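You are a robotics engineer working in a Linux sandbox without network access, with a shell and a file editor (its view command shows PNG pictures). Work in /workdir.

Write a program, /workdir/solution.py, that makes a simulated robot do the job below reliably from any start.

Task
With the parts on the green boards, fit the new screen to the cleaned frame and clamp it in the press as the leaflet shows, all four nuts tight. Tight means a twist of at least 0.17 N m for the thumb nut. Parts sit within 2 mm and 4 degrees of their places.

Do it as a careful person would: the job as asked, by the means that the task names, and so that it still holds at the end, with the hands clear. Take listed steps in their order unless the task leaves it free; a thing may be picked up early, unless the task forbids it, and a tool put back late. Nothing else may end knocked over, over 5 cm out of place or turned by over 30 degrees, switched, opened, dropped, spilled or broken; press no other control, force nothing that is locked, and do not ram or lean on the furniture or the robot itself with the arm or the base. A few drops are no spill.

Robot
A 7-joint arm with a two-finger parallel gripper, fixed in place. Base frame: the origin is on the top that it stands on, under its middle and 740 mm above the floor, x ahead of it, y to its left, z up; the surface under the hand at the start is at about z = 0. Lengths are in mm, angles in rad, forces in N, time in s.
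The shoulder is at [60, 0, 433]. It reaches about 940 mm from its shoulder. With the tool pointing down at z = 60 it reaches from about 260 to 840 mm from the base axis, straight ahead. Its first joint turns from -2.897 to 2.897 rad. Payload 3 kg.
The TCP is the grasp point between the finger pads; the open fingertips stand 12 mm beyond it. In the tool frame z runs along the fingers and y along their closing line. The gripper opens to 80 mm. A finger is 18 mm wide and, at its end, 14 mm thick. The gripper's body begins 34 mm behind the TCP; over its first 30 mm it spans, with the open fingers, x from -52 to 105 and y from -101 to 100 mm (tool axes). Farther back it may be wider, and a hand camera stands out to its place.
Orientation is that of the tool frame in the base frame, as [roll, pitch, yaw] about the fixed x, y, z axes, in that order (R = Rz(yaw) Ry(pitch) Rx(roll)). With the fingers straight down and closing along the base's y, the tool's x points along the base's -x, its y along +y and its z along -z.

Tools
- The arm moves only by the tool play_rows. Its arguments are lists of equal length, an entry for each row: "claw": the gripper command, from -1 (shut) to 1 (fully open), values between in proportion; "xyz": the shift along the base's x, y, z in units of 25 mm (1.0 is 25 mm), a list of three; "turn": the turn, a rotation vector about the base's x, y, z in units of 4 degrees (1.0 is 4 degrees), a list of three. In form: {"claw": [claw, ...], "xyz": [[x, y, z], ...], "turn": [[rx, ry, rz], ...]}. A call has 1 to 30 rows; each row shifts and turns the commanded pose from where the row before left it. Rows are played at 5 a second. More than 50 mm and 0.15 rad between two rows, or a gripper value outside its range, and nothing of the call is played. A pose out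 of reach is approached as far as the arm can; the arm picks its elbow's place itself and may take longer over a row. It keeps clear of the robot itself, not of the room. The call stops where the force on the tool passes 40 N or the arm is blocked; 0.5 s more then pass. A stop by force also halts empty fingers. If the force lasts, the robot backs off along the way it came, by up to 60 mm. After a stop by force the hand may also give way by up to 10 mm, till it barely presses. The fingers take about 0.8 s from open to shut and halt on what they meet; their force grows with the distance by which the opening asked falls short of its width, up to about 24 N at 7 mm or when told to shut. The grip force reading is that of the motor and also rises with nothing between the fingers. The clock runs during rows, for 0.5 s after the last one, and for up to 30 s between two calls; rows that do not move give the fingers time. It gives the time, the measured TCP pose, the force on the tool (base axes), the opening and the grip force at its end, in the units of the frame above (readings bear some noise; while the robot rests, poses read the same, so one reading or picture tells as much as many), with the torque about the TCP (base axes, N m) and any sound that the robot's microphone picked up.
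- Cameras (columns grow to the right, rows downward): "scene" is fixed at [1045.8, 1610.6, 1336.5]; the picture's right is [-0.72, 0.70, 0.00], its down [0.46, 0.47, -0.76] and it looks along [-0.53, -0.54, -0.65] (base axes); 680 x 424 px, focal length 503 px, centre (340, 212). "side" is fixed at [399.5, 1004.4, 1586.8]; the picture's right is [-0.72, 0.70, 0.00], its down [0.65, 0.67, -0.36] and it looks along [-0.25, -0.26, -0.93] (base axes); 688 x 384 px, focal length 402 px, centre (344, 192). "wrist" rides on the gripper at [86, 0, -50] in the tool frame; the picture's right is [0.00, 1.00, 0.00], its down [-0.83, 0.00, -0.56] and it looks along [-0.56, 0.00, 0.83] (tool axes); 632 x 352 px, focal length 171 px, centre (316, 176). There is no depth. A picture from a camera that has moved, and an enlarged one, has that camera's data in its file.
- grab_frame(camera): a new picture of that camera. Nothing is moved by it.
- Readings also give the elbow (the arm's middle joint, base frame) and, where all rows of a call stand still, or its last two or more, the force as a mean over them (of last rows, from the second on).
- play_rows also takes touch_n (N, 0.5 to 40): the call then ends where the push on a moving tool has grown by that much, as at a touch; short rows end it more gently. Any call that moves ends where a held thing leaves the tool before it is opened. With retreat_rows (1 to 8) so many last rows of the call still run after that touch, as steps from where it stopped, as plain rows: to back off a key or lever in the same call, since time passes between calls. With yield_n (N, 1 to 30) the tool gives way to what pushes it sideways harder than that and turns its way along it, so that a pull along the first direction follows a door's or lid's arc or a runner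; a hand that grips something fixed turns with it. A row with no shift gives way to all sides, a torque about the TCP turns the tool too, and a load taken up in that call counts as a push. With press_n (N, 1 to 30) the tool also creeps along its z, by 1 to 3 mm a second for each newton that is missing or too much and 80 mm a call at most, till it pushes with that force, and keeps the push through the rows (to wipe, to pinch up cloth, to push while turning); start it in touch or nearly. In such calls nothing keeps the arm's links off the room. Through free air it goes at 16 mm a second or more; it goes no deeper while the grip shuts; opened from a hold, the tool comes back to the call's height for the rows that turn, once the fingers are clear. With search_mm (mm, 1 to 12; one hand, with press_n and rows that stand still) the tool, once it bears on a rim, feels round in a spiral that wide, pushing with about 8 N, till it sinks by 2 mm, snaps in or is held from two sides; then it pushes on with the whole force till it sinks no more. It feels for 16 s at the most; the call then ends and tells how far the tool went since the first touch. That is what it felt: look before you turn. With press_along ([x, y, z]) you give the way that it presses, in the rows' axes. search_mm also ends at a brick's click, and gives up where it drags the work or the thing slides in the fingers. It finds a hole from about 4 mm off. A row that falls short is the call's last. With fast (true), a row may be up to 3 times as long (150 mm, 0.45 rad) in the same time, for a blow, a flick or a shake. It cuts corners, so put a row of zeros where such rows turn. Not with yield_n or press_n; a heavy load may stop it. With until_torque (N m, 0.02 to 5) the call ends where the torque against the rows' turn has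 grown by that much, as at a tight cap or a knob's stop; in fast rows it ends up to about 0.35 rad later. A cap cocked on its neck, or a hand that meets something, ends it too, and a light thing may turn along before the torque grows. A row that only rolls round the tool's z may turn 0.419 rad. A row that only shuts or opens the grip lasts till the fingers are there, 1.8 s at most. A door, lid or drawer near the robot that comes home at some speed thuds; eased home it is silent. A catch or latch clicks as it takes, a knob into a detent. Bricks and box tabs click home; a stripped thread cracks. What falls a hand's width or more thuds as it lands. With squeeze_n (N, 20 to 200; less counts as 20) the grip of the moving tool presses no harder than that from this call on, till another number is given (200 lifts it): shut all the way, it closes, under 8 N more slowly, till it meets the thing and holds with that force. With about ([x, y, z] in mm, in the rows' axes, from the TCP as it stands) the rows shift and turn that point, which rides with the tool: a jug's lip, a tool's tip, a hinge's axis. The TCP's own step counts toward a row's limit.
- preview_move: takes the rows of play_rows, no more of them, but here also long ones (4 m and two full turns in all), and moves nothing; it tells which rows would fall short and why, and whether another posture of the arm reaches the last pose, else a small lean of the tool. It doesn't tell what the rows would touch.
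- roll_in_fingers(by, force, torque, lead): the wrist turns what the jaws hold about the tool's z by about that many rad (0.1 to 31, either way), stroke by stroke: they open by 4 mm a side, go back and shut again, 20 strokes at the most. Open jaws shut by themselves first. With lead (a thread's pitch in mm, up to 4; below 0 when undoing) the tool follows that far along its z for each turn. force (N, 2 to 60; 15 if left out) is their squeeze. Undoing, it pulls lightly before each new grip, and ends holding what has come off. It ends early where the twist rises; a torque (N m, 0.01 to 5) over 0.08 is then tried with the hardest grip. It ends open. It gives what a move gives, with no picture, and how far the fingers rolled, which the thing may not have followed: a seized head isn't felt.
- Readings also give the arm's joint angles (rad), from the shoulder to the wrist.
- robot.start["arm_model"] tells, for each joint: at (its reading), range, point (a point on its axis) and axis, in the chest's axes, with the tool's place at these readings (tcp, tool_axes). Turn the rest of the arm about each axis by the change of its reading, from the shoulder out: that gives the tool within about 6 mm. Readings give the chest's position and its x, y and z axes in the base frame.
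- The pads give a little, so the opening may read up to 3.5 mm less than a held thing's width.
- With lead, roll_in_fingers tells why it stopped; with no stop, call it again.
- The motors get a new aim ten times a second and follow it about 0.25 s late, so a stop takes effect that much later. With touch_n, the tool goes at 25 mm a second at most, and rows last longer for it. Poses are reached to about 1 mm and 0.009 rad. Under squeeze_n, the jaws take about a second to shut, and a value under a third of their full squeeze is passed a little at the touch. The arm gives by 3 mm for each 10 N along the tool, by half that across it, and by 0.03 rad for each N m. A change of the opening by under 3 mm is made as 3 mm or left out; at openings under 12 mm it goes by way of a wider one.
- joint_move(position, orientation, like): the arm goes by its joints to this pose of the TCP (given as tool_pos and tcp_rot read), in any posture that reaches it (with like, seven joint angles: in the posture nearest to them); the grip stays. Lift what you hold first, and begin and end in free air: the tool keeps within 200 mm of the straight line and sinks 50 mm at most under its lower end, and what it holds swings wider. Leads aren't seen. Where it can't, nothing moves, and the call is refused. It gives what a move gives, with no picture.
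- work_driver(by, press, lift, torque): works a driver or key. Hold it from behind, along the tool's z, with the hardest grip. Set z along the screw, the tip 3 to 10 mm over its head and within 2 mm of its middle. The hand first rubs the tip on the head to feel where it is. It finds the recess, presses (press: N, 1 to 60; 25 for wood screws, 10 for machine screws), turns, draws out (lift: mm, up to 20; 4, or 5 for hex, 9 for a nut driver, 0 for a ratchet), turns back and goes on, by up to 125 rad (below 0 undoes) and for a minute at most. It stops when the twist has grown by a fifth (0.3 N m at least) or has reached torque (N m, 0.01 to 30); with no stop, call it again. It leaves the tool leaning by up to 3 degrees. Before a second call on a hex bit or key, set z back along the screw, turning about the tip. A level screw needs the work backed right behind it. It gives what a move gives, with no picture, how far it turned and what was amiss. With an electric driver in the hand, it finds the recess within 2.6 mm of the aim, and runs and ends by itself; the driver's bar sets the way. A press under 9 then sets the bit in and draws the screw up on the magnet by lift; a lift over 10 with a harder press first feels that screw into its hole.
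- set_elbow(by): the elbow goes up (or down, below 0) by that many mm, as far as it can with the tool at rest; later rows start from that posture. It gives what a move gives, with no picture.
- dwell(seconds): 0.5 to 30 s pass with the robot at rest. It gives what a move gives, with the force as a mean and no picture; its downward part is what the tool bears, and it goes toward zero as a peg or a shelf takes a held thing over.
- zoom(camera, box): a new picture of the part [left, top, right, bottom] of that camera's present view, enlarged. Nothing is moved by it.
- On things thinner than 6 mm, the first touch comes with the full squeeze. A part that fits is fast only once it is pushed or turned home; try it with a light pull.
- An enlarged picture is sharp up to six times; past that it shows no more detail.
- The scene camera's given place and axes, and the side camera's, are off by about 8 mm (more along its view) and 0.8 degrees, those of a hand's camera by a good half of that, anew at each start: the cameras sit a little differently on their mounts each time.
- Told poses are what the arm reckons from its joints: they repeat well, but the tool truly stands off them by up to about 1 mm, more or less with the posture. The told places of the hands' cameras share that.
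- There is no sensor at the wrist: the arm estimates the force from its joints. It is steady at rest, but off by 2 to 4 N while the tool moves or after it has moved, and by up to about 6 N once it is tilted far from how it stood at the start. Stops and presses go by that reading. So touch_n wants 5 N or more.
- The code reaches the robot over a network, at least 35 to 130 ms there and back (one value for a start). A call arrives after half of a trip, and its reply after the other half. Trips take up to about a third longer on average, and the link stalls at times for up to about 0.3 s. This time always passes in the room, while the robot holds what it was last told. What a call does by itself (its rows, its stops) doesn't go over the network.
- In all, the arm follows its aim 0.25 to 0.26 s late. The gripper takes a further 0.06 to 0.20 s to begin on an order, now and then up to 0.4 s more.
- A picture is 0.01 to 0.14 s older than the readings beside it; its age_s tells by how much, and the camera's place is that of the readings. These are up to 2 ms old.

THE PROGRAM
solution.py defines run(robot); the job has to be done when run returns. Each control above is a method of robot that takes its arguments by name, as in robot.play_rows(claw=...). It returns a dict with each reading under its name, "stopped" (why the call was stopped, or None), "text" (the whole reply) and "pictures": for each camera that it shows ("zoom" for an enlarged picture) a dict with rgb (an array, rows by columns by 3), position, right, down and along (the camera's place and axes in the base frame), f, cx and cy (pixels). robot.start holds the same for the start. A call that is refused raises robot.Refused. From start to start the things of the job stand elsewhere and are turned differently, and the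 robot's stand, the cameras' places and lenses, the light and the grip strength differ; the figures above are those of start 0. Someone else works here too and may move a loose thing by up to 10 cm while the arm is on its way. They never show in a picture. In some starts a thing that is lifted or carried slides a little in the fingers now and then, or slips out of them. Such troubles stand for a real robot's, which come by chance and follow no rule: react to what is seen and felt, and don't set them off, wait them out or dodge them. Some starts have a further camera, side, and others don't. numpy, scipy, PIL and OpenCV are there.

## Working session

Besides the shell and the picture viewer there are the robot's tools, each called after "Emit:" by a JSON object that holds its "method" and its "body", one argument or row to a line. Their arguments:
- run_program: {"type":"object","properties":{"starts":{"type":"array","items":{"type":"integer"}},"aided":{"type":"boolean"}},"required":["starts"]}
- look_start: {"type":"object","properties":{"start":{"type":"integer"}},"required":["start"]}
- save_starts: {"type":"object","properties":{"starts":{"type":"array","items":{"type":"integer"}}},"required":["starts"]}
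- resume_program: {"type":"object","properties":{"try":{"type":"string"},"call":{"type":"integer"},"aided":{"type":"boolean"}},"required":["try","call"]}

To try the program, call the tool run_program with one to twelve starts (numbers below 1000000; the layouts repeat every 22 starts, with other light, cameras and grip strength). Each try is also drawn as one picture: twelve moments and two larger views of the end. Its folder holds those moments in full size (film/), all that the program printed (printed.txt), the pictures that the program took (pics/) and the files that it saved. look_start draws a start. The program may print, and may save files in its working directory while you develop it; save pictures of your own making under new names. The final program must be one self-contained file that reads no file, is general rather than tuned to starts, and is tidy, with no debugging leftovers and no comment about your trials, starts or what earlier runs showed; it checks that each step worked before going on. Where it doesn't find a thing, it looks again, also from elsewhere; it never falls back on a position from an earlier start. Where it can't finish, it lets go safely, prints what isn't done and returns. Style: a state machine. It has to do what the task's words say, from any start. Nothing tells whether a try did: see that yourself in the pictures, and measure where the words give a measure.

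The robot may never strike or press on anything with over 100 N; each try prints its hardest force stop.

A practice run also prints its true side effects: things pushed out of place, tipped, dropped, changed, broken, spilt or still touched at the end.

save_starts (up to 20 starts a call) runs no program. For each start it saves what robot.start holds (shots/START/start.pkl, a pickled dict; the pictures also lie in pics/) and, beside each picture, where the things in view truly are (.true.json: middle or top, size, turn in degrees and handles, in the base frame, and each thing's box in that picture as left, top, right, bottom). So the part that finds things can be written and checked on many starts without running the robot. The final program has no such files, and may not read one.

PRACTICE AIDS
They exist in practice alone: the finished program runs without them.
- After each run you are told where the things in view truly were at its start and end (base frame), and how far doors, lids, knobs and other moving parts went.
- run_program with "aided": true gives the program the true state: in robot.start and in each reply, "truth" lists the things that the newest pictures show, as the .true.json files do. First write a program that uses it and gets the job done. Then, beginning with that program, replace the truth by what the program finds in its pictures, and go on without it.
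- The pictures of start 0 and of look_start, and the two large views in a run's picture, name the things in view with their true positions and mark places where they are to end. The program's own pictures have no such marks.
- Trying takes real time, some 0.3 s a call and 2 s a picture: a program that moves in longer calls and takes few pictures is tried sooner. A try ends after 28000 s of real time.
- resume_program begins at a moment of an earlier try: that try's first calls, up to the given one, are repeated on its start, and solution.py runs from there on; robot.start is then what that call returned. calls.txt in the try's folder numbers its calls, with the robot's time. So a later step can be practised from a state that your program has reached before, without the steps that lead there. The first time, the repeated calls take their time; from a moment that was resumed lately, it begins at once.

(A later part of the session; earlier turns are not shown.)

```bash
cd /workdir && cat src/d_* src/e_*
```

```text
# ----------------------------------------------------------------------------------------------
# Pictures: projection, colours, heights from several views, and the fitting of models.
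# ----------------------------------------------------------------------------------------------

class View:
    """A picture with the pose of the camera, and of the tool that carried it."""

    def __init__(self, picture, camera, tool=None, white=(1.0, 1.0, 1.0)):
        self.rgb = picture["rgb"].astype("f4") / np.float32(white)
        self.size = np.array(self.rgb.shape[1::-1])
        self.f = picture["f"]
        self.centre = np.array([picture["cx"], picture["cy"]]) - 0.5
        self.camera, self.tool = camera, tool
        self.cache = {}

    @property
    def eye(self):
        return self.camera[:3, 3]

    def within(self, frame):
        """The same picture, with its camera told in another frame."""
        other = copy.copy(self)
        other.camera = inverse(frame) @ self.camera
        return other

    def project(self, points):
        local = (points - self.eye) @ self.camera[:3, :3]
        return local[..., :2] / np.maximum(local[..., 2:], 1e-3) * self.f + self.centre

    def rays(self, pixels):
        flat = (pixels - self.centre) / self.f
        return np.concatenate([flat, np.ones_like(flat[..., :1])], -1) @ self.camera[:3, :3].T

    def at_height(self, pixels, z):
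        rays = self.rays(pixels)
        return self.eye + rays * ((z - self.eye[2]) / np.minimum(rays[..., 2], -1e-3))[..., None]

    def contains(self, pixels, margin=0):
        return ((pixels >= margin) & (pixels <= self.size - 1 - margin)).all(-1)

    def scale(self, point):
        """Pixels to a millimetre at a point."""
        return self.f / max((point - self.eye) @ self.camera[:3, 2], 1.0)

    def blurred(self, sigma):
        level = int(np.clip(np.round(2 * np.log2(sigma)), -1, 7))
        if level not in self.cache:
            self.cache[level] = cv2.GaussianBlur(self.rgb, (0, 0), 2 ** (level / 2))
        return self.cache[level]

    def sample(self, pixels, sigma=0.7):
        pixels = pixels.astype("f4")
        return cv2.remap(self.blurred(sigma), pixels[..., 0], pixels[..., 1], cv2.INTER_LINEAR,
                         borderMode=cv2.BORDER_REPLICATE)

    def homography(self, z):
        """From a level plane at height z to the picture."""
        lens = np.array([[self.f, 0, self.centre[0]], [0, self.f, self.centre[1]], [0, 0, 1]])
        return lens @ self.camera[:3, :3].T @ np.c_[X, Y, z * Z - self.eye]


def likeness(image, colour):
    """How well, from 0 to 1, the pixels of a white-balanced picture pass for a colour."""
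    def above(values, low, high):
        return np.clip((values - low) / (high - low), 0, 1)

    hue, saturation, value = np.moveaxis(cv2.cvtColor(np.float32(image), cv2.COLOR_RGB2HSV), -1, 0)
    if colour in (DARK, NOT_DARK):
        dark = above(value, 120, 80) * above(saturation * value, 40, 25)
        return dark if colour == DARK else 1 - dark
    if colour == PALE:
        return above(value, 55, 95) * above(saturation, 0.28, 0.18)
    middle, width = {YELLOW: (48, 11), ORANGE: (24, 7), RED: (0, 10), GREEN: (150, 18), BLUE: (210, 15)}[colour]
    vivid = above(saturation, 0.2, 0.3) if colour == GREEN else above(saturation, 0.28, 0.42)
    return above(abs(wrap(hue - middle)), width + 6, width) * vivid * above(value, 25, 45)


def white_of(picture):
    """The gains that turn the bench's white into a grey of 200."""
    pixels = picture["rgb"].reshape(-1, 3).astype(float)
    light = pixels.min(1)
    low, high = np.percentile(light, (85, 97))
    return np.median(pixels[(light >= low) & (light <= high)], 0) / 200


def relief(views, heights, shrink):
    """Points on the edges that the views agree on, found by sweeping a level plane."""
    size = tuple(views[0].size // shrink)
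    small = np.array([[1, 0, 0.5 - shrink / 2], [0, 1, 0.5 - shrink / 2], [0, 0, shrink]])
    details = []
    for view in views:
        image = np.log(cv2.resize(view.rgb, size, interpolation=cv2.INTER_AREA) + 20)
        details.append(cv2.GaussianBlur(image, (0, 0), 0.7) - cv2.GaussianBlur(image, (0, 0), 1.6))

    def window(image):
        return cv2.blur(cv2.transform(image, np.ones((1, 3), "f4")), (5, 5))

    points = []
    for view, detail in zip(views, details):
        energy = window(detail * detail)
        sharp = cv2.transform(detail * detail, np.ones((1, 3), "f4"))
        floor = max(4 * np.median(sharp), 1e-4)
        rows, columns = np.nonzero((sharp > floor) & (energy > floor))
        gaps = [np.linalg.norm(other.eye - view.eye) for other in views]
        others = np.argsort(gaps)[1:6]
        likeness = np.empty((len(heights), len(others), len(rows)), "f4")
        for i, z in enumerate(heights):
            back = np.linalg.inv(small @ view.homography(z))
            for j, k in enumerate(others):
                warped = cv2.warpPerspective(details[k], small @ views[k].homography(z) @ back, size,
                                             flags=cv2.INTER_LINEAR | cv2.WARP_INVERSE_MAP)
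                both = (energy + window(warped * warped))[rows, columns]
                likeness[i, j] = 2 * window(warped * detail)[rows, columns] / both
        score = np.sort(likeness, 1)[:, -2:].mean(1)
        best = score.argmax(0)
        apart = abs(np.arange(len(heights))[:, None] - best) > 3
        sure = (score.max(0) > 0.75) & (score.max(0) > np.where(apart, score, -1).max(0) + 0.15)
        sure &= best < len(heights) - 1
        pixels = (np.c_[columns, rows][sure] + 0.5) * shrink - 0.5
        points.append(view.at_height(pixels, heights[best[sure]]))
    return points


def shade(image):
    """The picture on a scale on which a shadow counts for less than a change of colour."""
    logs = np.log(image + 40)
    return logs + 1.5 * (logs - logs.mean(-1, keepdims=True))

def match_edges(view, edges, reach):
    """Looks across each edge sample, reach mm either way, for an edge in the picture.

    Gives the samples that are in the picture, the normals of the planes through the eye that
    hold the edges found, and how clear those edges are (0 to 1).
    """
    pixels = view.project(edges[:, POINT])
    inside = view.contains(pixels, 4)
    edges, pixels = edges[inside], pixels[inside]
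    points = edges[:, POINT]
    if not len(points):
        return points, points, np.zeros(0)
    tangent = unit(view.project(points + 0.01 * edges[:, TANGENT]) - pixels)
    normal = tangent[:, ::-1] * (1, -1)
    outward = view.project(points + 0.01 * edges[:, OUTWARD]) - pixels
    normal *= np.where((outward * normal).sum(1) < 0, -1, 1)[:, None]
    span = max(reach * view.scale(points.mean(0)), 1.5)
    step = max(span / 10, 0.5)
    offsets = step * np.arange(-round(span / step) - 2, round(span / step) + 3)
    line = pixels[:, None] + offsets[:, None] * normal[:, None]
    left, middle, right = (view.sample(line + 2 * k * step * tangent[:, None], 0.8 * step) for k in (-1, 0, 1))
    profile = (left + middle + right) / 3
    slope = profile[:, :-2] - profile[:, 2:]
    steepness = np.linalg.norm(slope, axis=2) * np.where(edges[:, CONTRAST, None] * slope.sum(2) < 0, -1, 1)
    peak = steepness[:, 1:-1] >= np.maximum(np.maximum(steepness[:, :-2], steepness[:, 2:]), 0)
    strength = peak * np.linalg.norm(shade(profile[:, 1:-3]) - shade(profile[:, 3:-1]), axis=2)
    rows, best = np.arange(len(points)), (np.sqrt(strength) * (1 - 0.6 * (offsets[2:-2] / span) ** 2)).argmax(1)
    before, top, after = (steepness[rows, best + i] for i in range(3))
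    found = offsets[best + 2] + step * np.clip(0.5 * (before - after) / np.minimum(before - 2 * top + after, -1e-6), -1, 1)
    noise = 0.03 + np.linalg.norm(shade(left[rows, best + 2]) - shade(right[rows, best + 2]), axis=1) / 2
    clarity = strength[rows, best] ** 2 / (strength[rows, best] ** 2 + noise ** 2)
    depth = -((pixels - view.centre) * normal).sum(1) - found
    return points, unit(np.c_[normal, depth / view.f]) @ view.camera[:3, :3].T, clarity


def edge_equations(view, model, reach, boxes=()):
    """The model's edge samples, their planes, their distances from those, and weights."""
    points, planes, clarity = match_edges(view, model.seen_from(view.eye, boxes)[0], reach)
    errors = ((points - view.eye) * planes).sum(1)
    tolerance = max(reach / 2, 0.8 / view.scale(points.mean(0))) if len(points) else 1.0
    return points, planes, errors, clarity / (1 + (errors / tolerance) ** 2) ** 2


def lever(points, planes, about):
    """How the distances from the planes change with a step of the points about a place."""
    return np.c_[planes, np.cross(points - about, planes)]


def fit(model, start, views, reaches, leeway=(30, 30, 30, 1, 1, 1), boxes=()):
    """Fits a model to pictures. Leeway is how far, in mm and rad, it is likely to be from start.

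    Gives the pose and the share of its edges that the pictures bear out.
    """
    where, spring = start, np.diag(1 / np.array(leeway, float) ** 2)
    for reach in reaches:
        matrix, pull, weights = np.zeros((6, 6)), np.zeros(6), []
        placed = model.at(where)
        for view in views:
            points, planes, errors, weight = edge_equations(view, placed, reach, boxes)
            change = lever(points, planes, where[:3, 3])
            matrix += change.T @ (change * weight[:, None]) / reach ** 2
            pull -= change.T @ (weight * errors) / reach ** 2
            weights.extend(weight)
        damping = np.diag([0.1, 0.1, 0.1, 10, 10, 10])
        where = moved(where, np.linalg.solve(matrix + spring + damping, pull + spring @ difference(start, where)))
    return where, np.sum(weights) / max(len(weights), 10)


def feature_maps(view, points, step, colours):
    """Edge directions and colours of a picture, at a level grid of points."""
    pixels = view.project(points)
    image = view.sample(pixels, 0.5 * step * view.scale(points.mean((0, 1))))
    slope = (cv2.Sobel(shade(image), -1, 1, 0) + 1j * cv2.Sobel(shade(image), -1, 0, 1)) / 8
    either, signed = (slope ** 2).mean(2), slope.mean(2)
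    either, signed = either / (abs(either) + 0.03 ** 2), signed / (abs(signed) + 0.03)
    maps = [either.real, either.imag, signed.real, signed.imag] + [likeness(image, c) for c in colours]
    inside = view.contains(pixels)
    return [cv2.GaussianBlur(np.float32(m * inside), (0, 0), 0.7) for m in maps]


def search(model, views, frame, turns, spans, step, count=4):
    """The best poses of a model, with their scores, among the given turns and all shifts of up
    to spans along the axes of a frame whose z points to the cameras' side."""
    colours = np.unique(model.skin[model.skin[:, COLOUR] >= 0, COLOUR])
    nx, ny, nz = (int(np.ceil(span / step)) for span in spans)
    rim = int(1.3 * np.linalg.norm(model.edges[:, POINT], axis=1).max() / step) + 2
    cells = [step * np.arange(-n - rim, n + rim + 1) for n in (nx, ny)]
    heights = step * np.arange(-nz, nz + 1)
    windows = []
    for view in views:
        maps = np.array([feature_maps(view, place(frame, grid(*cells, z)), step, colours) for z in heights])
        windows.append(np.lib.stride_tricks.sliding_window_view(maps, (2 * ny + 1, 2 * nx + 1), (2, 3)))
    results = []
    for turned in turns:
        placed, total = model.at(turned), 0
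        for view, window in zip(views, windows):
            eye = place(inverse(frame), view.eye)

            def flat(points):
                return (eye + (points - eye) * eye[2] / (eye[2] - points[:, 2:]))[:, :2] / step

            edges, skin = (rows[::len(rows) // 70 + 1] for rows in placed.seen_from(eye))
            spots = flat(edges[:, POINT])
            normal = unit(flat(edges[:, POINT] + 0.01 * edges[:, TANGENT]) - spots) @ (-1j, 1)
            normal *= np.sign((((flat(edges[:, POINT] + 0.01 * edges[:, OUTWARD]) - spots) @ (1, 1j)) / normal).real)
            signed = edges[:, CONTRAST] != 0
            wanted = np.where(signed, -edges[:, CONTRAST] * normal, normal ** 2) / max(len(edges), 1)
            channels = np.r_[2 * signed, 2 * signed + 1, 4 + np.searchsorted(colours, skin[:, COLOUR])]
            weights = np.r_[wanted.real, wanted.imag, np.full(len(skin), 0.5 / max(len(skin), 1))]
            columns, rows = np.clip(np.round(np.r_[spots, spots, flat(skin[:, POINT])]), -rim, rim).astype(int).T + rim
            total = total + np.einsum("s,hsyx->hyx", np.float32(weights), window[:, channels, rows, columns])
        k, j, i = np.unravel_index(total.argmax(), total.shape)
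        results.append((total.max() / len(views), frame @ shift((i - nx) * step, (j - ny) * step, heights[k]) @ turned))
    best = []
    for score, where in sorted(results, key=lambda result: -result[0]):
        apart = (difference(where, other) for _, other in best)
        if len(best) < count and all(np.linalg.norm(d[:3]) > 4 * step or np.linalg.norm(d[3:]) > 0.35 for d in apart):
            best.append((score, where))
    return best
```

```bash
cd /workdir && cat src/f_* src/g_*
```

```text
# ----------------------------------------------------------------------------------------------
# Telling the parts: roughly in the pictures of a survey, closely in pictures from near by.
# ----------------------------------------------------------------------------------------------

FREE, LEVEL = (30, 30, 30, 1, 1, 1), (30, 30, 30, 0.002, 0.002, 1)


def colour_share(model, view, boxes=()):
    """How well the least fitting colour of a model's skin is borne out by a picture."""
    skin = model.seen_from(view.eye, boxes)[1]
    skin = skin[view.contains(view.project(skin[:, POINT]))]
    if not len(skin):
        return 0.0
    seen = view.sample(view.project(skin[:, POINT])[None])
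    return min(likeness(seen, colour)[0, skin[:, COLOUR] == colour].mean() for colour in set(skin[:, COLOUR]))


def credence(part, where, views, boxes=()):
    """How well pictures bear out a part at a pose. Each picture may be a little off."""
    total = 0.0
    for view in views:
        reach = max(0.3, 1.2 / view.scale(where[:3, 3]))
        near, share = fit(part.model, where, [view], reach * np.array([2, 1.5, 1]), (0.5,) * 3 + (0.01,) * 3, boxes)
        total += share * (1 + 2 * colour_share(part.model.at(near), view, boxes)) / 3
    return total / len(views)


def recognise(part, views, near):
    """The likeliest pose of a part near a point, and its credence."""
    step = np.clip(part.radius / 12, 0.6, 3.5)
    coarse, fine = step * np.array([2.5, 2, 1.5, 1.5, 1]), (min(step, 1.5), 1, 0.8, 0.6)
    spans, turning = (8 + 0.2 * part.radius,) * 2 + (8,), np.clip(np.degrees(2 * step / part.radius), 5, 12)

    def tried(start, first, then):
        where, _ = fit(part.model, fit(part.model, start, views, coarse, first)[0], views, fine, then)
        return credence(part, where, views) * (1.15 if then is LEVEL else 1 if where[2, 2] > -0.5 else 0.85), where

    standing = search(part.model, views, pose(near), part.upright_turns(turning), spans, step, 3)
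    leaning = search(part.model, views, pose(near), part.leaning_turns(turning), spans, 1.3 * step, 5)
    results = [tried(where, LEVEL, LEVEL) for _, where in standing]
    results += [tried(where, first, FREE) for _, where in standing[:1] + leaning for first in (LEVEL, FREE)]
    _, best = max(results, key=lambda result: result[0])
    results += [tried(best @ twin, LEVEL, LEVEL if tilt(best @ twin) < 0.5 else FREE) for twin in part.twins]
    score, best = max(results, key=lambda result: result[0])
    return best @ turn(X, 180) if part is SLEEVE and best[2, 2] < 0 else best, score


class Survey:
    """Pictures of the bench from above, and hunches of where parts are in them.

    It covers what lies within reach of a middle. If it is astray, it is made for a part that has
    left its place and may lie anyhow.
    """

    CELL = 2.0

    def __init__(self, views, middle, reach, astray):
        self.views, self.astray = views, astray
        self.clouds = relief(views, np.arange(-6, 64, 2.0), 2)
        self.cells = grid(*(np.arange(centre - reach, centre + reach, self.CELL) for centre in middle[:2]), 10)
        self.ranked = {}

    def colour_map(self, colour):
        total, count = 0.0, 0.5
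        for view in self.views:
            pixels = view.project(self.cells)
            total += likeness(view.sample(pixels), colour) * view.contains(pixels)
            count += view.contains(pixels)
        return np.float32(total / count)

    def bare_top(self):
        """Points of the largest white part of the bench."""
        cells = self.cells[::3, ::3] * (1, 1, 0)
        seen = [np.where(view.contains(view.project(cells)), view.sample(view.project(cells), 2).min(2), 0)
                for view in self.views]
        light = np.sum(seen, 0) / np.maximum(np.count_nonzero(seen, 0), 1)
        white = cv2.erode(np.uint8(light > 0.83 * np.percentile(light, 97)), np.ones((5, 5), "u1"))
        labels = cv2.connectedComponents(white)[1]
        return cells[labels == 1 + np.bincount(labels.ravel())[1:].argmax()]

    def height_map(self, low, high):
        points = np.vstack(self.clouds)
        index = np.round((points[(points[:, 2] > low) & (points[:, 2] < high)] - self.cells[0, 0]) / self.CELL)
        index = index[((index[:, :2] >= 0) & (index[:, :2] < self.cells.shape[1::-1])).all(1)].astype(int)
        result = np.zeros(self.cells.shape[:2], "f4")
        result[index[:, 1], index[:, 0]] = 1
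        return result

    def spots(self, part, at_home):
        """Places that show the sign of a part."""
        if at_home:
            signs = -self.colour_map(GREEN)
        elif isinstance(part.sign, tuple):
            signs = self.height_map(*part.sign)
        else:
            signs = self.colour_map(part.sign)
        size, spacing = (12, 12) if part is PLATE else (min(*part.high[:2], 25), min(1.2 * part.radius, 50))
        signs = cv2.GaussianBlur(signs, (0, 0), 0.7 * size / self.CELL)
        if size < 20:
            signs -= (1 if at_home else 0.7) * cv2.GaussianBlur(signs, (0, 0), 2 * size / self.CELL)
        for _ in range(30 if part.radius > 20 else 150):
            _, strength, _, (column, row) = cv2.minMaxLoc(signs)
            if strength < 0.05:
                return
            cv2.circle(signs, (column, row), int(spacing / self.CELL), 0, -1)
            yield self.cells[row, column]

    def rate(self, part, spot, at_home):
        """How well a part fits near a spot, and its pose there."""
        views = [view for view in self.views if view.contains(view.project(spot), 5)]
        views = sorted(views, key=lambda view: np.linalg.norm(view.eye - spot))[:3]
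        if not views:
            return 0.0, pose(spot)
        step = np.clip(part.radius / 12, 0.7 / views[0].scale(spot), 4)
        span = 12 if part is PLATE else np.clip(0.55 * part.radius, 6, 40)
        turns = part.upright_turns(np.clip(np.degrees(1.5 * step / part.radius), 5, 20))
        if not part.large and not at_home:
            turns += [turn(Z, yaw) @ turn(Y, 90) for yaw in range(0, 360, 15 if part is STOP else 30)]
        model, level, rise = (part.model + part.home, 15, 2) if at_home else (part.model, part.high[2] + 9, 9)
        score, where = search(model, views, shift(*spot[:2], level), turns, (span, span, rise), step, 1)[0]
        if at_home:
            score *= 1.5 * np.mean([colour_share(part.home.at(where), view) for view in views])
        return score * (1 + np.mean([colour_share(part.model.at(where), view) for view in views])) / 2, where

    def bias(self, where):
        """What is astray is likelier to be near where it was lost."""
        return 0.3 * self.astray * np.exp(-np.hypot(*(where[:2, 3] - self.cells.mean((0, 1))[:2])) / 100)

    def hunches(self, part):
        """The scores and poses that are worth a closer look, the best first."""
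        if part not in self.ranked:
            at_home = part.home is not None and not self.astray
            self.ranked[part] = kept = []
            for score, where in sorted((self.rate(part, spot, at_home) for spot in self.spots(part, at_home)),
                                       key=lambda rated: -rated[0]):
                if all(np.linalg.norm((where - other)[:2, 3]) > 0.7 * part.radius for _, other in kept):
                    kept.append((score, where))
        return self.ranked[part]


# ----------------------------------------------------------------------------------------------
# The robot's own shape and reach.
# ----------------------------------------------------------------------------------------------

TIP = 12.0
HAND_BOXES = [box((-32, -101, -110), (32, 101, -34)), box((-53, -35, -90), (-32, 35, -44)),
              box((32, -30, -100), (97, 30, -48)), box((97, -30, -100), (112, 30, -60)),
              box((-62, -62, -300), (62, 62, -110))]


def finger_boxes(opening, tip=TIP):
    steps = ((9, 0, 14.4, -6.5, tip), (10, 4, 20, -14, -6.5), (11, 8, 26, -34, -14))
    return [box((-x, side * (opening / 2 + inner), back), (x, side * (opening / 2 + outer), front))
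            for x, inner, outer, back, front in steps for side in (1, -1)]


def finger_model(opening):
    """The edges of the fingers that the wrist camera sees, in the tool's frame."""
    lines = (((9.0, 9.39, -5.5), (9.0, 9.39, 8.2), Y, -1), ((8.87, 14.29, -5.5), (8.87, 14.29, 8.2), Y, 0),
             ((9.0, 1.5, 9.17), (9.0, 8.4, 9.17), Z, -1), ((-8.0, 1.5, -6.22), (-8.0, 7.0, -6.22), -Z, -1),
             ((9.2, 17.0, -8.63), (10.24, 23.51, -20.0), Y, 0))
    model = Model()
    for start, end, outward, contrast in lines:
        model += edge_model(np.linspace(start, end, 12), unit(np.subtract(end, start)), X, X, outward, 0, contrast)
    model += skin_model(np.linspace((9, 3, -4), (9, 7, 7), 8), X, DARK)
    model = model.at(shift(y=opening / 2))
    return model + model.at(np.diag([1.0, -1, 1, 1]))


class Chain:
    """The arm's kinematics, for telling what is in easy reach."""

    def __init__(self, start):
        model, chest = start["arm_model"], np.array(start["chest position"])
        self.at, self.axes = np.array(model["at"]), unit(model["axis"])
        self.points = np.array(model["point"]) + chest
        self.low, self.high = np.transpose(model["range"])
        self.tool = pose(model["tcp"] + chest, Rotation.from_matrix(np.transpose(model["tool_axes"])).as_matrix())
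        self.shoulder = self.points[0]

    def forward(self, joints):
        """The tool's pose and how it moves with each joint."""
        link, points, axes = np.eye(4), [], []
        rotations = Rotation.from_rotvec(self.axes * (joints - self.at)[:, None]).as_matrix()
        for rotation, point, axis in zip(rotations, self.points, self.axes):
            points.append(place(link, point))
            axes.append(link[:3, :3] @ axis)
            link = link @ pose(point - rotation @ point, rotation)
        tool = link @ self.tool
        return tool, np.c_[np.cross(axes, tool[:3, 3] - points), axes].T

    def polar(self, tool):
        """A tool pose as bearing, radius, height, the wrist's twist, and lean (three numbers)."""
        away = tool[:3, 3] - self.shoulder
        lean = unit(np.cross(-Z, tool[:3, 2])) * np.radians(angle(-Z, tool[:3, 2]))
        yaw = heading(Rotation.from_rotvec(-lean).apply(-tool[:3, 0]))
        return np.r_[heading(away), np.hypot(*away[:2]), tool[2, 3], wrap(yaw - heading(away) - 45) + 45, lean]

    def unpolar(self, values):
        bearing, radius, height, twist = values[:4]
        position = self.shoulder * (1, 1, 0) + place(turn(Z, bearing), (radius, 0, height))
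        return nudge(np.r_[position, values[4:]]) @ tool_down(bearing + twist)

    def twist_cost(self, tool):
        """Grows toward the ends of the wrist's turn, where the elbow would swing aside."""
        return max(abs(self.polar(tool)[3] - 45) - 100, 0) / 12

    def solve(self, goal):
        """Joint angles with the elbow up that hold the tool at a pose; None if it is out of reach."""
        values = self.polar(goal)
        joints = np.array([np.radians(values[0]), 0.5, 0, 2.0, 0, 0.7, -np.radians(values[3])])
        across = place(turn(Z, values[0]), Y)
        in_plane = self.unpolar(np.r_[values[:4], across * (across @ values[4:])])
        weights = np.array([1, 1, 1, 300, 300, 300])
        low, high = self.low + (0.1, 0.1, 0.1, 0.55, 0.1, 0.02, 0.15), self.high - (0.1, 0.1, 0.1, 0.02, 0.1, 0.1, 0.15)
        for target, rounds in ((in_plane, 8), (goal, 30)):
            for _ in range(rounds):
                tool, change = self.forward(joints)
                error, change = difference(target, tool) * weights, change * weights[:, None]
                if np.linalg.norm(error) < 0.5:
                    break
                held = ((joints <= low) | (joints >= high)) * 1e4
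                step = np.linalg.solve(change.T @ change + np.diag(50 + held), change.T @ error)
                joints = np.clip(joints + step * min(1, 0.4 / abs(step).max()), low, high)
        return joints if np.linalg.norm(error) < 0.5 else None
```

```bash
cd /workdir && cat src/h_* src/i_*
```

```text
class Trouble(Exception):
    """Something didn't go as planned; the step is tried again."""


class Dropped(Trouble):
    """The held thing has left the fingers."""


class Blocked(Trouble):
    """The hand has met something where the way was thought to be free."""


class OutOfReach(Trouble):
    """There is no clear way to a place."""


class Arm:
    """Moves the tool and works the fingers. Every move starts from the measured pose."""

    def __init__(self, robot):
        self.robot, self.chain = robot, Chain(robot.start)
        self.claw, self.holding = 1.0, False
        self.read(robot.start)

    def read(self, reply):
        self.reply = reply
        self.tool = pose(reply["tool_pos"], Rotation.from_euler("xyz", reply["tcp_rot"]).as_matrix())
        self.joints, self.opening = np.array(reply["joint angles"]), reply["opening"]
        self.force = np.array(reply["ft_force"])
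        if self.holding and (self.opening < 2 or "left the" in (reply["stopped"] or "")):
            self.holding = False
            raise Dropped("the part has left the fingers")
        return reply["stopped"]

    def play(self, steps, **options):
        """Plays steps of six numbers as rows. Gives why they were stopped, if they were."""
        for first in range(0, len(steps), 30):
            rows = np.array(steps[first:first + 30])
            stopped = self.read(self.robot.play_rows(claw=[self.claw] * len(rows), xyz=(rows[:, :3] / 25).tolist(),
                                                     turn=(np.degrees(rows[:, 3:]) / 4).tolist(), **options))
            if stopped:
                return stopped
        return None

    def steps_through(self, goals, stride):
        steps, last = [], self.tool
        for goal in goals:
            step = difference(goal, last)
            count = int(max(np.linalg.norm(step[:3]) / stride, np.linalg.norm(step[3:]) / 0.14)) + 1
            steps, last = steps + [step / count] * count, goal
        return steps

    def move(self, *goals, stride=48.0):
        """Moves through free air. If something is in the way, it backs away from that."""
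        for way in (goals, goals[-1:]):
            steps = self.steps_through(way, stride)
            ends = self.tool[:3, 3] + np.cumsum(steps, 0)[:, :3]
            stopped = self.play(steps)
            if stopped:
                last = steps[np.linalg.norm(ends - self.tool[:3, 3], axis=1).argmin()]
                self.play([-last * min(1, 20 / (np.linalg.norm(last[:3]) + 1e-6))])
                raise Blocked(f"a move was {stopped}")
            miss = np.linalg.norm(self.tool[:3, 3] - goals[-1][:3, 3])
            if miss < 3:
                return
            if miss > 15:
                break
        raise Trouble("a move fell short")

    def rise(self, height, stride=48.0):
        self.move(shift(z=height) @ self.tool, stride=stride)

    def feel(self, goal, stride=1.0, touch=7.0):
        """Moves slowly until it gets there or touches something. Tells whether it touched.

        The force is only an estimate, so a stop counts once the tool gets no farther on a second go.
        """
        for attempt in range(6):
            before = self.tool[:3, 3]
            stopped = self.play(self.steps_through([goal], stride), touch_n=touch)
            left, went = (np.linalg.norm(self.tool[:3, 3] - point) for point in (goal[:3, 3], before))
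            if not stopped or left < 0.8:
                return bool(stopped) or left > 1.5
            if attempt and went < 1:
                break
            stride = min(stride, 0.7)
        return True

    def press(self, force, rows=6, **options):
        """Pushes down with a force for a while, and eases off again. Gives the tool's pose under the push."""
        self.play([np.zeros(6)] * rows, press_n=force, press_along=[0, 0, -1], **options)
        pressed = self.tool
        self.play([np.r_[0, 0, 0.3 * np.clip(self.force[2] - 1, 0, force), 0, 0, 0]])
        return pressed

    def settle(self, goal, points, tolerance, tries=12, slack=0.5):
        """Corrects the pose until points of the tool's frame are within tolerance of their
        places sideways, and within slack in height."""
        for _ in range(tries):
            errors = place(goal, points) - place(self.tool, points)
            if np.hypot(*errors[:, :2].T).max() < tolerance and abs(errors[:, 2].mean()) < slack:
                return
            self.move(moved(self.tool, 0.8 * difference(goal, self.tool)))

    def set_opening(self, opening):
        claw, self.holding = float(np.clip(opening / 40 - 1, -1, 1)), False
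        if claw != self.claw:
            self.claw = claw
            self.play([np.zeros(6)])

    def take_posture(self, goal):
        """Goes by the joints to a pose in free air, with the elbow up."""
        joints = self.chain.solve(goal)
        if joints is not None:
            orientation = Rotation.from_matrix(goal[:3, :3]).as_euler("xyz")
            self.read(self.robot.joint_move(position=goal[:3, 3].tolist(), orientation=orientation.tolist(),
                                            like=joints.tolist()))

    def raise_elbow(self):
        if abs(self.joints[2]) > 0.3:
            self.read(self.robot.set_elbow(by=200))

    def can_follow(self, stations):
        """Asks the robot whether it could go through the stations, from where it is."""
        poses = [self.tool] + self.arcs(self.tool, stations, 200, 0.6)
        poses = [poses[int(round(i))] for i in np.linspace(0, len(poses) - 1, min(len(poses), 31))]
        rows = np.array([difference(b, a) for a, b in zip(poses, poses[1:])])
        try:
            reply = self.robot.preview_move(claw=[self.claw] * len(rows), xyz=(rows[:, :3] / 25).tolist(),
                                            turn=(np.degrees(rows[:, 3:]) / 4).tolist())
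        except self.robot.Refused:
            return False
        return "fall short" not in reply["text"]

    def arcs(self, start, stations, *strides):
        return [p for a, b in zip([start] + stations, stations) for p in self.arc(a, b, *strides)]

    def arc(self, start, goal, stride=44.0, turning_stride=0.135):
        """Poses that swing round the base from start to goal, the way that the wrist can turn."""
        a, b = self.chain.polar(start), self.chain.polar(goal)
        change = abs(b - a)
        length = np.linalg.norm((np.radians(change[0]) * max(a[1], b[1]), change[1], change[2]))
        turning = np.radians(abs((b - a)[0] + (b - a)[3])) + np.linalg.norm(change[4:])
        count = int(max(length / stride, turning / turning_stride)) + 1
        return [self.chain.unpolar(a + (b - a) * (i + 1) / count) for i in range(count)]


class Camera:
    """The wrist camera. Its true place on the hand is measured on the fingers and the press."""

    WIDE, MIDDLE = (120, 0, 512, 218), (160, 45, 472, 219)

    def __init__(self, arm):
        self.arm = arm
        self.lens = picture = arm.robot.start["pictures"]["wrist"]
        axes = Rotation.from_matrix(np.c_[picture["right"], picture["down"], picture["along"]]).as_matrix()
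        self.mount = inverse(arm.tool) @ pose(picture["position"], axes)
        self.white = white_of(picture)
        self.finger_views = []

    def view(self, picture):
        return View(picture, self.arm.tool @ self.mount, self.arm.tool, self.white)

    def zoom(self, bounds):
        return self.view(self.arm.robot.zoom(camera="wrist", box=[float(b) for b in bounds])["pictures"]["zoom"])

    def shoot(self, points):
        """An enlarged picture that holds the given points."""
        whole = self.view(self.lens)
        pixels = np.clip(whole.project(np.asarray(points)), 0, whole.size)
        shape = whole.size / whole.size[0]
        size = shape * np.clip((np.ptp(pixels, axis=0) / shape).max(), whole.size[0] / 6, whole.size[0])
        corner = np.clip((pixels.min(0) + pixels.max(0) - size) / 2, 0, whole.size - size)
        return self.zoom(np.r_[corner, corner + size])

    def shoot_around(self, middle, radius):
        return self.shoot(middle + radius * np.array([X, -X, Y, -Y]) @ self.arm.tool[:3, :3].T)

    def look_at_fingers(self):
        """Keeps a picture of the empty fingers, and sets the camera's place by it."""
        fingers = finger_model(self.arm.opening)
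        view = self.shoot(place(self.arm.tool, fingers.edges[:, POINT] * (1, 1.25, 1.6)))
        view.camera, view.tool, where = self.mount, np.eye(4), np.eye(4)
        if not self.finger_views:
            front = pose((9, 0, 0), np.c_[Y, Z, X])
            where = search(fingers.at(inverse(front)), [view], front, [np.eye(4)], (14, 18, 18), 1.0)[0][1] @ inverse(front)
        where, _ = fit(fingers, where, [view], (2, 1.5, 1, 0.7, 0.5), (30, 30, 30, 0.005, 0.005, 0.005))
        self.mount = inverse(where) @ self.mount
        self.finger_views.append((view, fingers))

    def calibrate(self, model, where, views, reaches):
        """Fits the camera's place and the pose of a level thing together. Gives that pose."""
        for reach in reaches:
            matrix, pull = np.diag([0.01, 0.01, 0.01, 10, 10, 10, 0.01, 0.01, 0.01, 1e9, 1e9, 10]), np.zeros(12)
            for view, thing, moves in [(v, model.at(where), 1) for v in views] + [(*f, 0) for f in self.finger_views]:
                view.camera = view.tool @ self.mount
                points, planes, errors, weights = edge_equations(view, thing, reach if moves else 0.5)
                own = -lever(place(inverse(view.tool), points), planes @ view.tool[:3, :3], self.mount[:3, 3])
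                change = np.c_[own, moves * lever(points, planes, where[:3, 3])]
                weights = weights * (min(view.scale(where[:3, 3]) / 2, 1) ** 2 if moves else 10)
                matrix += change.T @ (change * weights[:, None])
                pull -= change.T @ (weights * errors)
            step = np.linalg.solve(matrix, pull)
            self.mount, where = moved(self.mount, step[:6]), upright(moved(where, step[6:]))
        for view in views:
            view.camera = view.tool @ self.mount
        return where


# ----------------------------------------------------------------------------------------------
# What stands on the bench, as points, and ways through the room that keep clear of it.
# ----------------------------------------------------------------------------------------------

STAND = box((-215, -145, 65), (155, 220, 105))


def thinned(points, cell):
    return points[np.unique(np.round(points / cell), axis=0, return_index=True)[1]]


def near(points, middle, radius):
    return points[np.hypot(*(points - middle)[:, :2].T) < radius]


def agreed(clouds, radius):
    """The points that the relief of another view bears out."""
    trees = [cKDTree(cloud) for cloud in clouds]
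    kept = []
    for cloud in clouds:
        near = sum(np.isfinite(tree.query(cloud, [3], distance_upper_bound=radius)[0][:, 0]) for tree in trees)
        kept.append(cloud[near >= 2])
    return np.vstack(kept)


def clusters(points, gap):
    """The points in groups that lie more than a gap apart."""
    pairs = cKDTree(points).query_pairs(gap, output_type="ndarray")
    links = coo_matrix((np.ones(len(pairs)), pairs.T), (len(points),) * 2)
    count, labels = connected_components(links, directed=False)
    return [points[labels == label] for label in range(count)]


def tall_things(points):
    """The outsides of leaflets and other large things, closed down to the bench."""
    hulls = [np.zeros((0, 3))]
    points = thinned(points[(points[:, 2] > 28) & (distance_to(points, [STAND]) > 25)], 5)
    for group in clusters(points, 12):
        if (group[:, 2] > 80).sum() > 100:
            hull = ConvexHull(np.vstack([group, group * (1, 1, 0)]), qhull_options="QJ")
            low, high = hull.min_bound - 20, hull.max_bound + 20
            cells = np.mgrid[low[0]:high[0]:7, low[1]:high[1]:7, 20:high[2]:7].reshape(3, -1).T
            outside = np.full(len(cells), -np.inf)
            for face in hull.equations:
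                outside = np.maximum(outside, cells @ face[:3] + face[3])
            hulls.append(cells[abs(outside) < 5])
    return np.vstack(hulls)


def back_wall(press, things):
    """The wall that runs along the bench, taken to be close behind the things that stand on it."""
    behind = place(inverse(press), things)[:, 1].min(initial=-300) - 45
    return place(press, grid(np.arange(-700, 600, 20), np.arange(20, 760, 20), behind).reshape(-1, 3)[:, [0, 2, 1]])


def box_skin(middle, half, step):
    outline = rectangle(2 * half[0], 2 * half[1])
    return place(middle, (wall(outline, -half[2], half[2], step) + patch(outline, half[2], step)).skin[:, POINT])


def robot_skin(shoulder):
    """The stand and the arm's foot."""
    return np.vstack([box_skin(*STAND, 8), wall(circle(150, shoulder[:2]), 105, shoulder[2] + 70, 12).skin[:, POINT]])


def lowest(tool, boxes):
    return min(place(tool, middle[:3, 3])[2] - abs(tool[2, :3] @ middle[:3, :3]) @ half for middle, half in boxes)


def clearance(tool, boxes, points, limit):
    """How far boxes of the tool's frame are from the bench and from points, up to a limit."""
    bottom = lowest(tool, boxes)
    local = place(inverse(tool), points[points[:, 2] > bottom - limit])
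    result = min(bottom, limit)
    for middle, half in boxes:
        near = local[(abs(local - middle[:3, 3]) < abs(middle[:3, :3]) @ half + limit).all(1)]
        result = distance_to(near, [(middle, half)]).min(initial=result)
    return result
```

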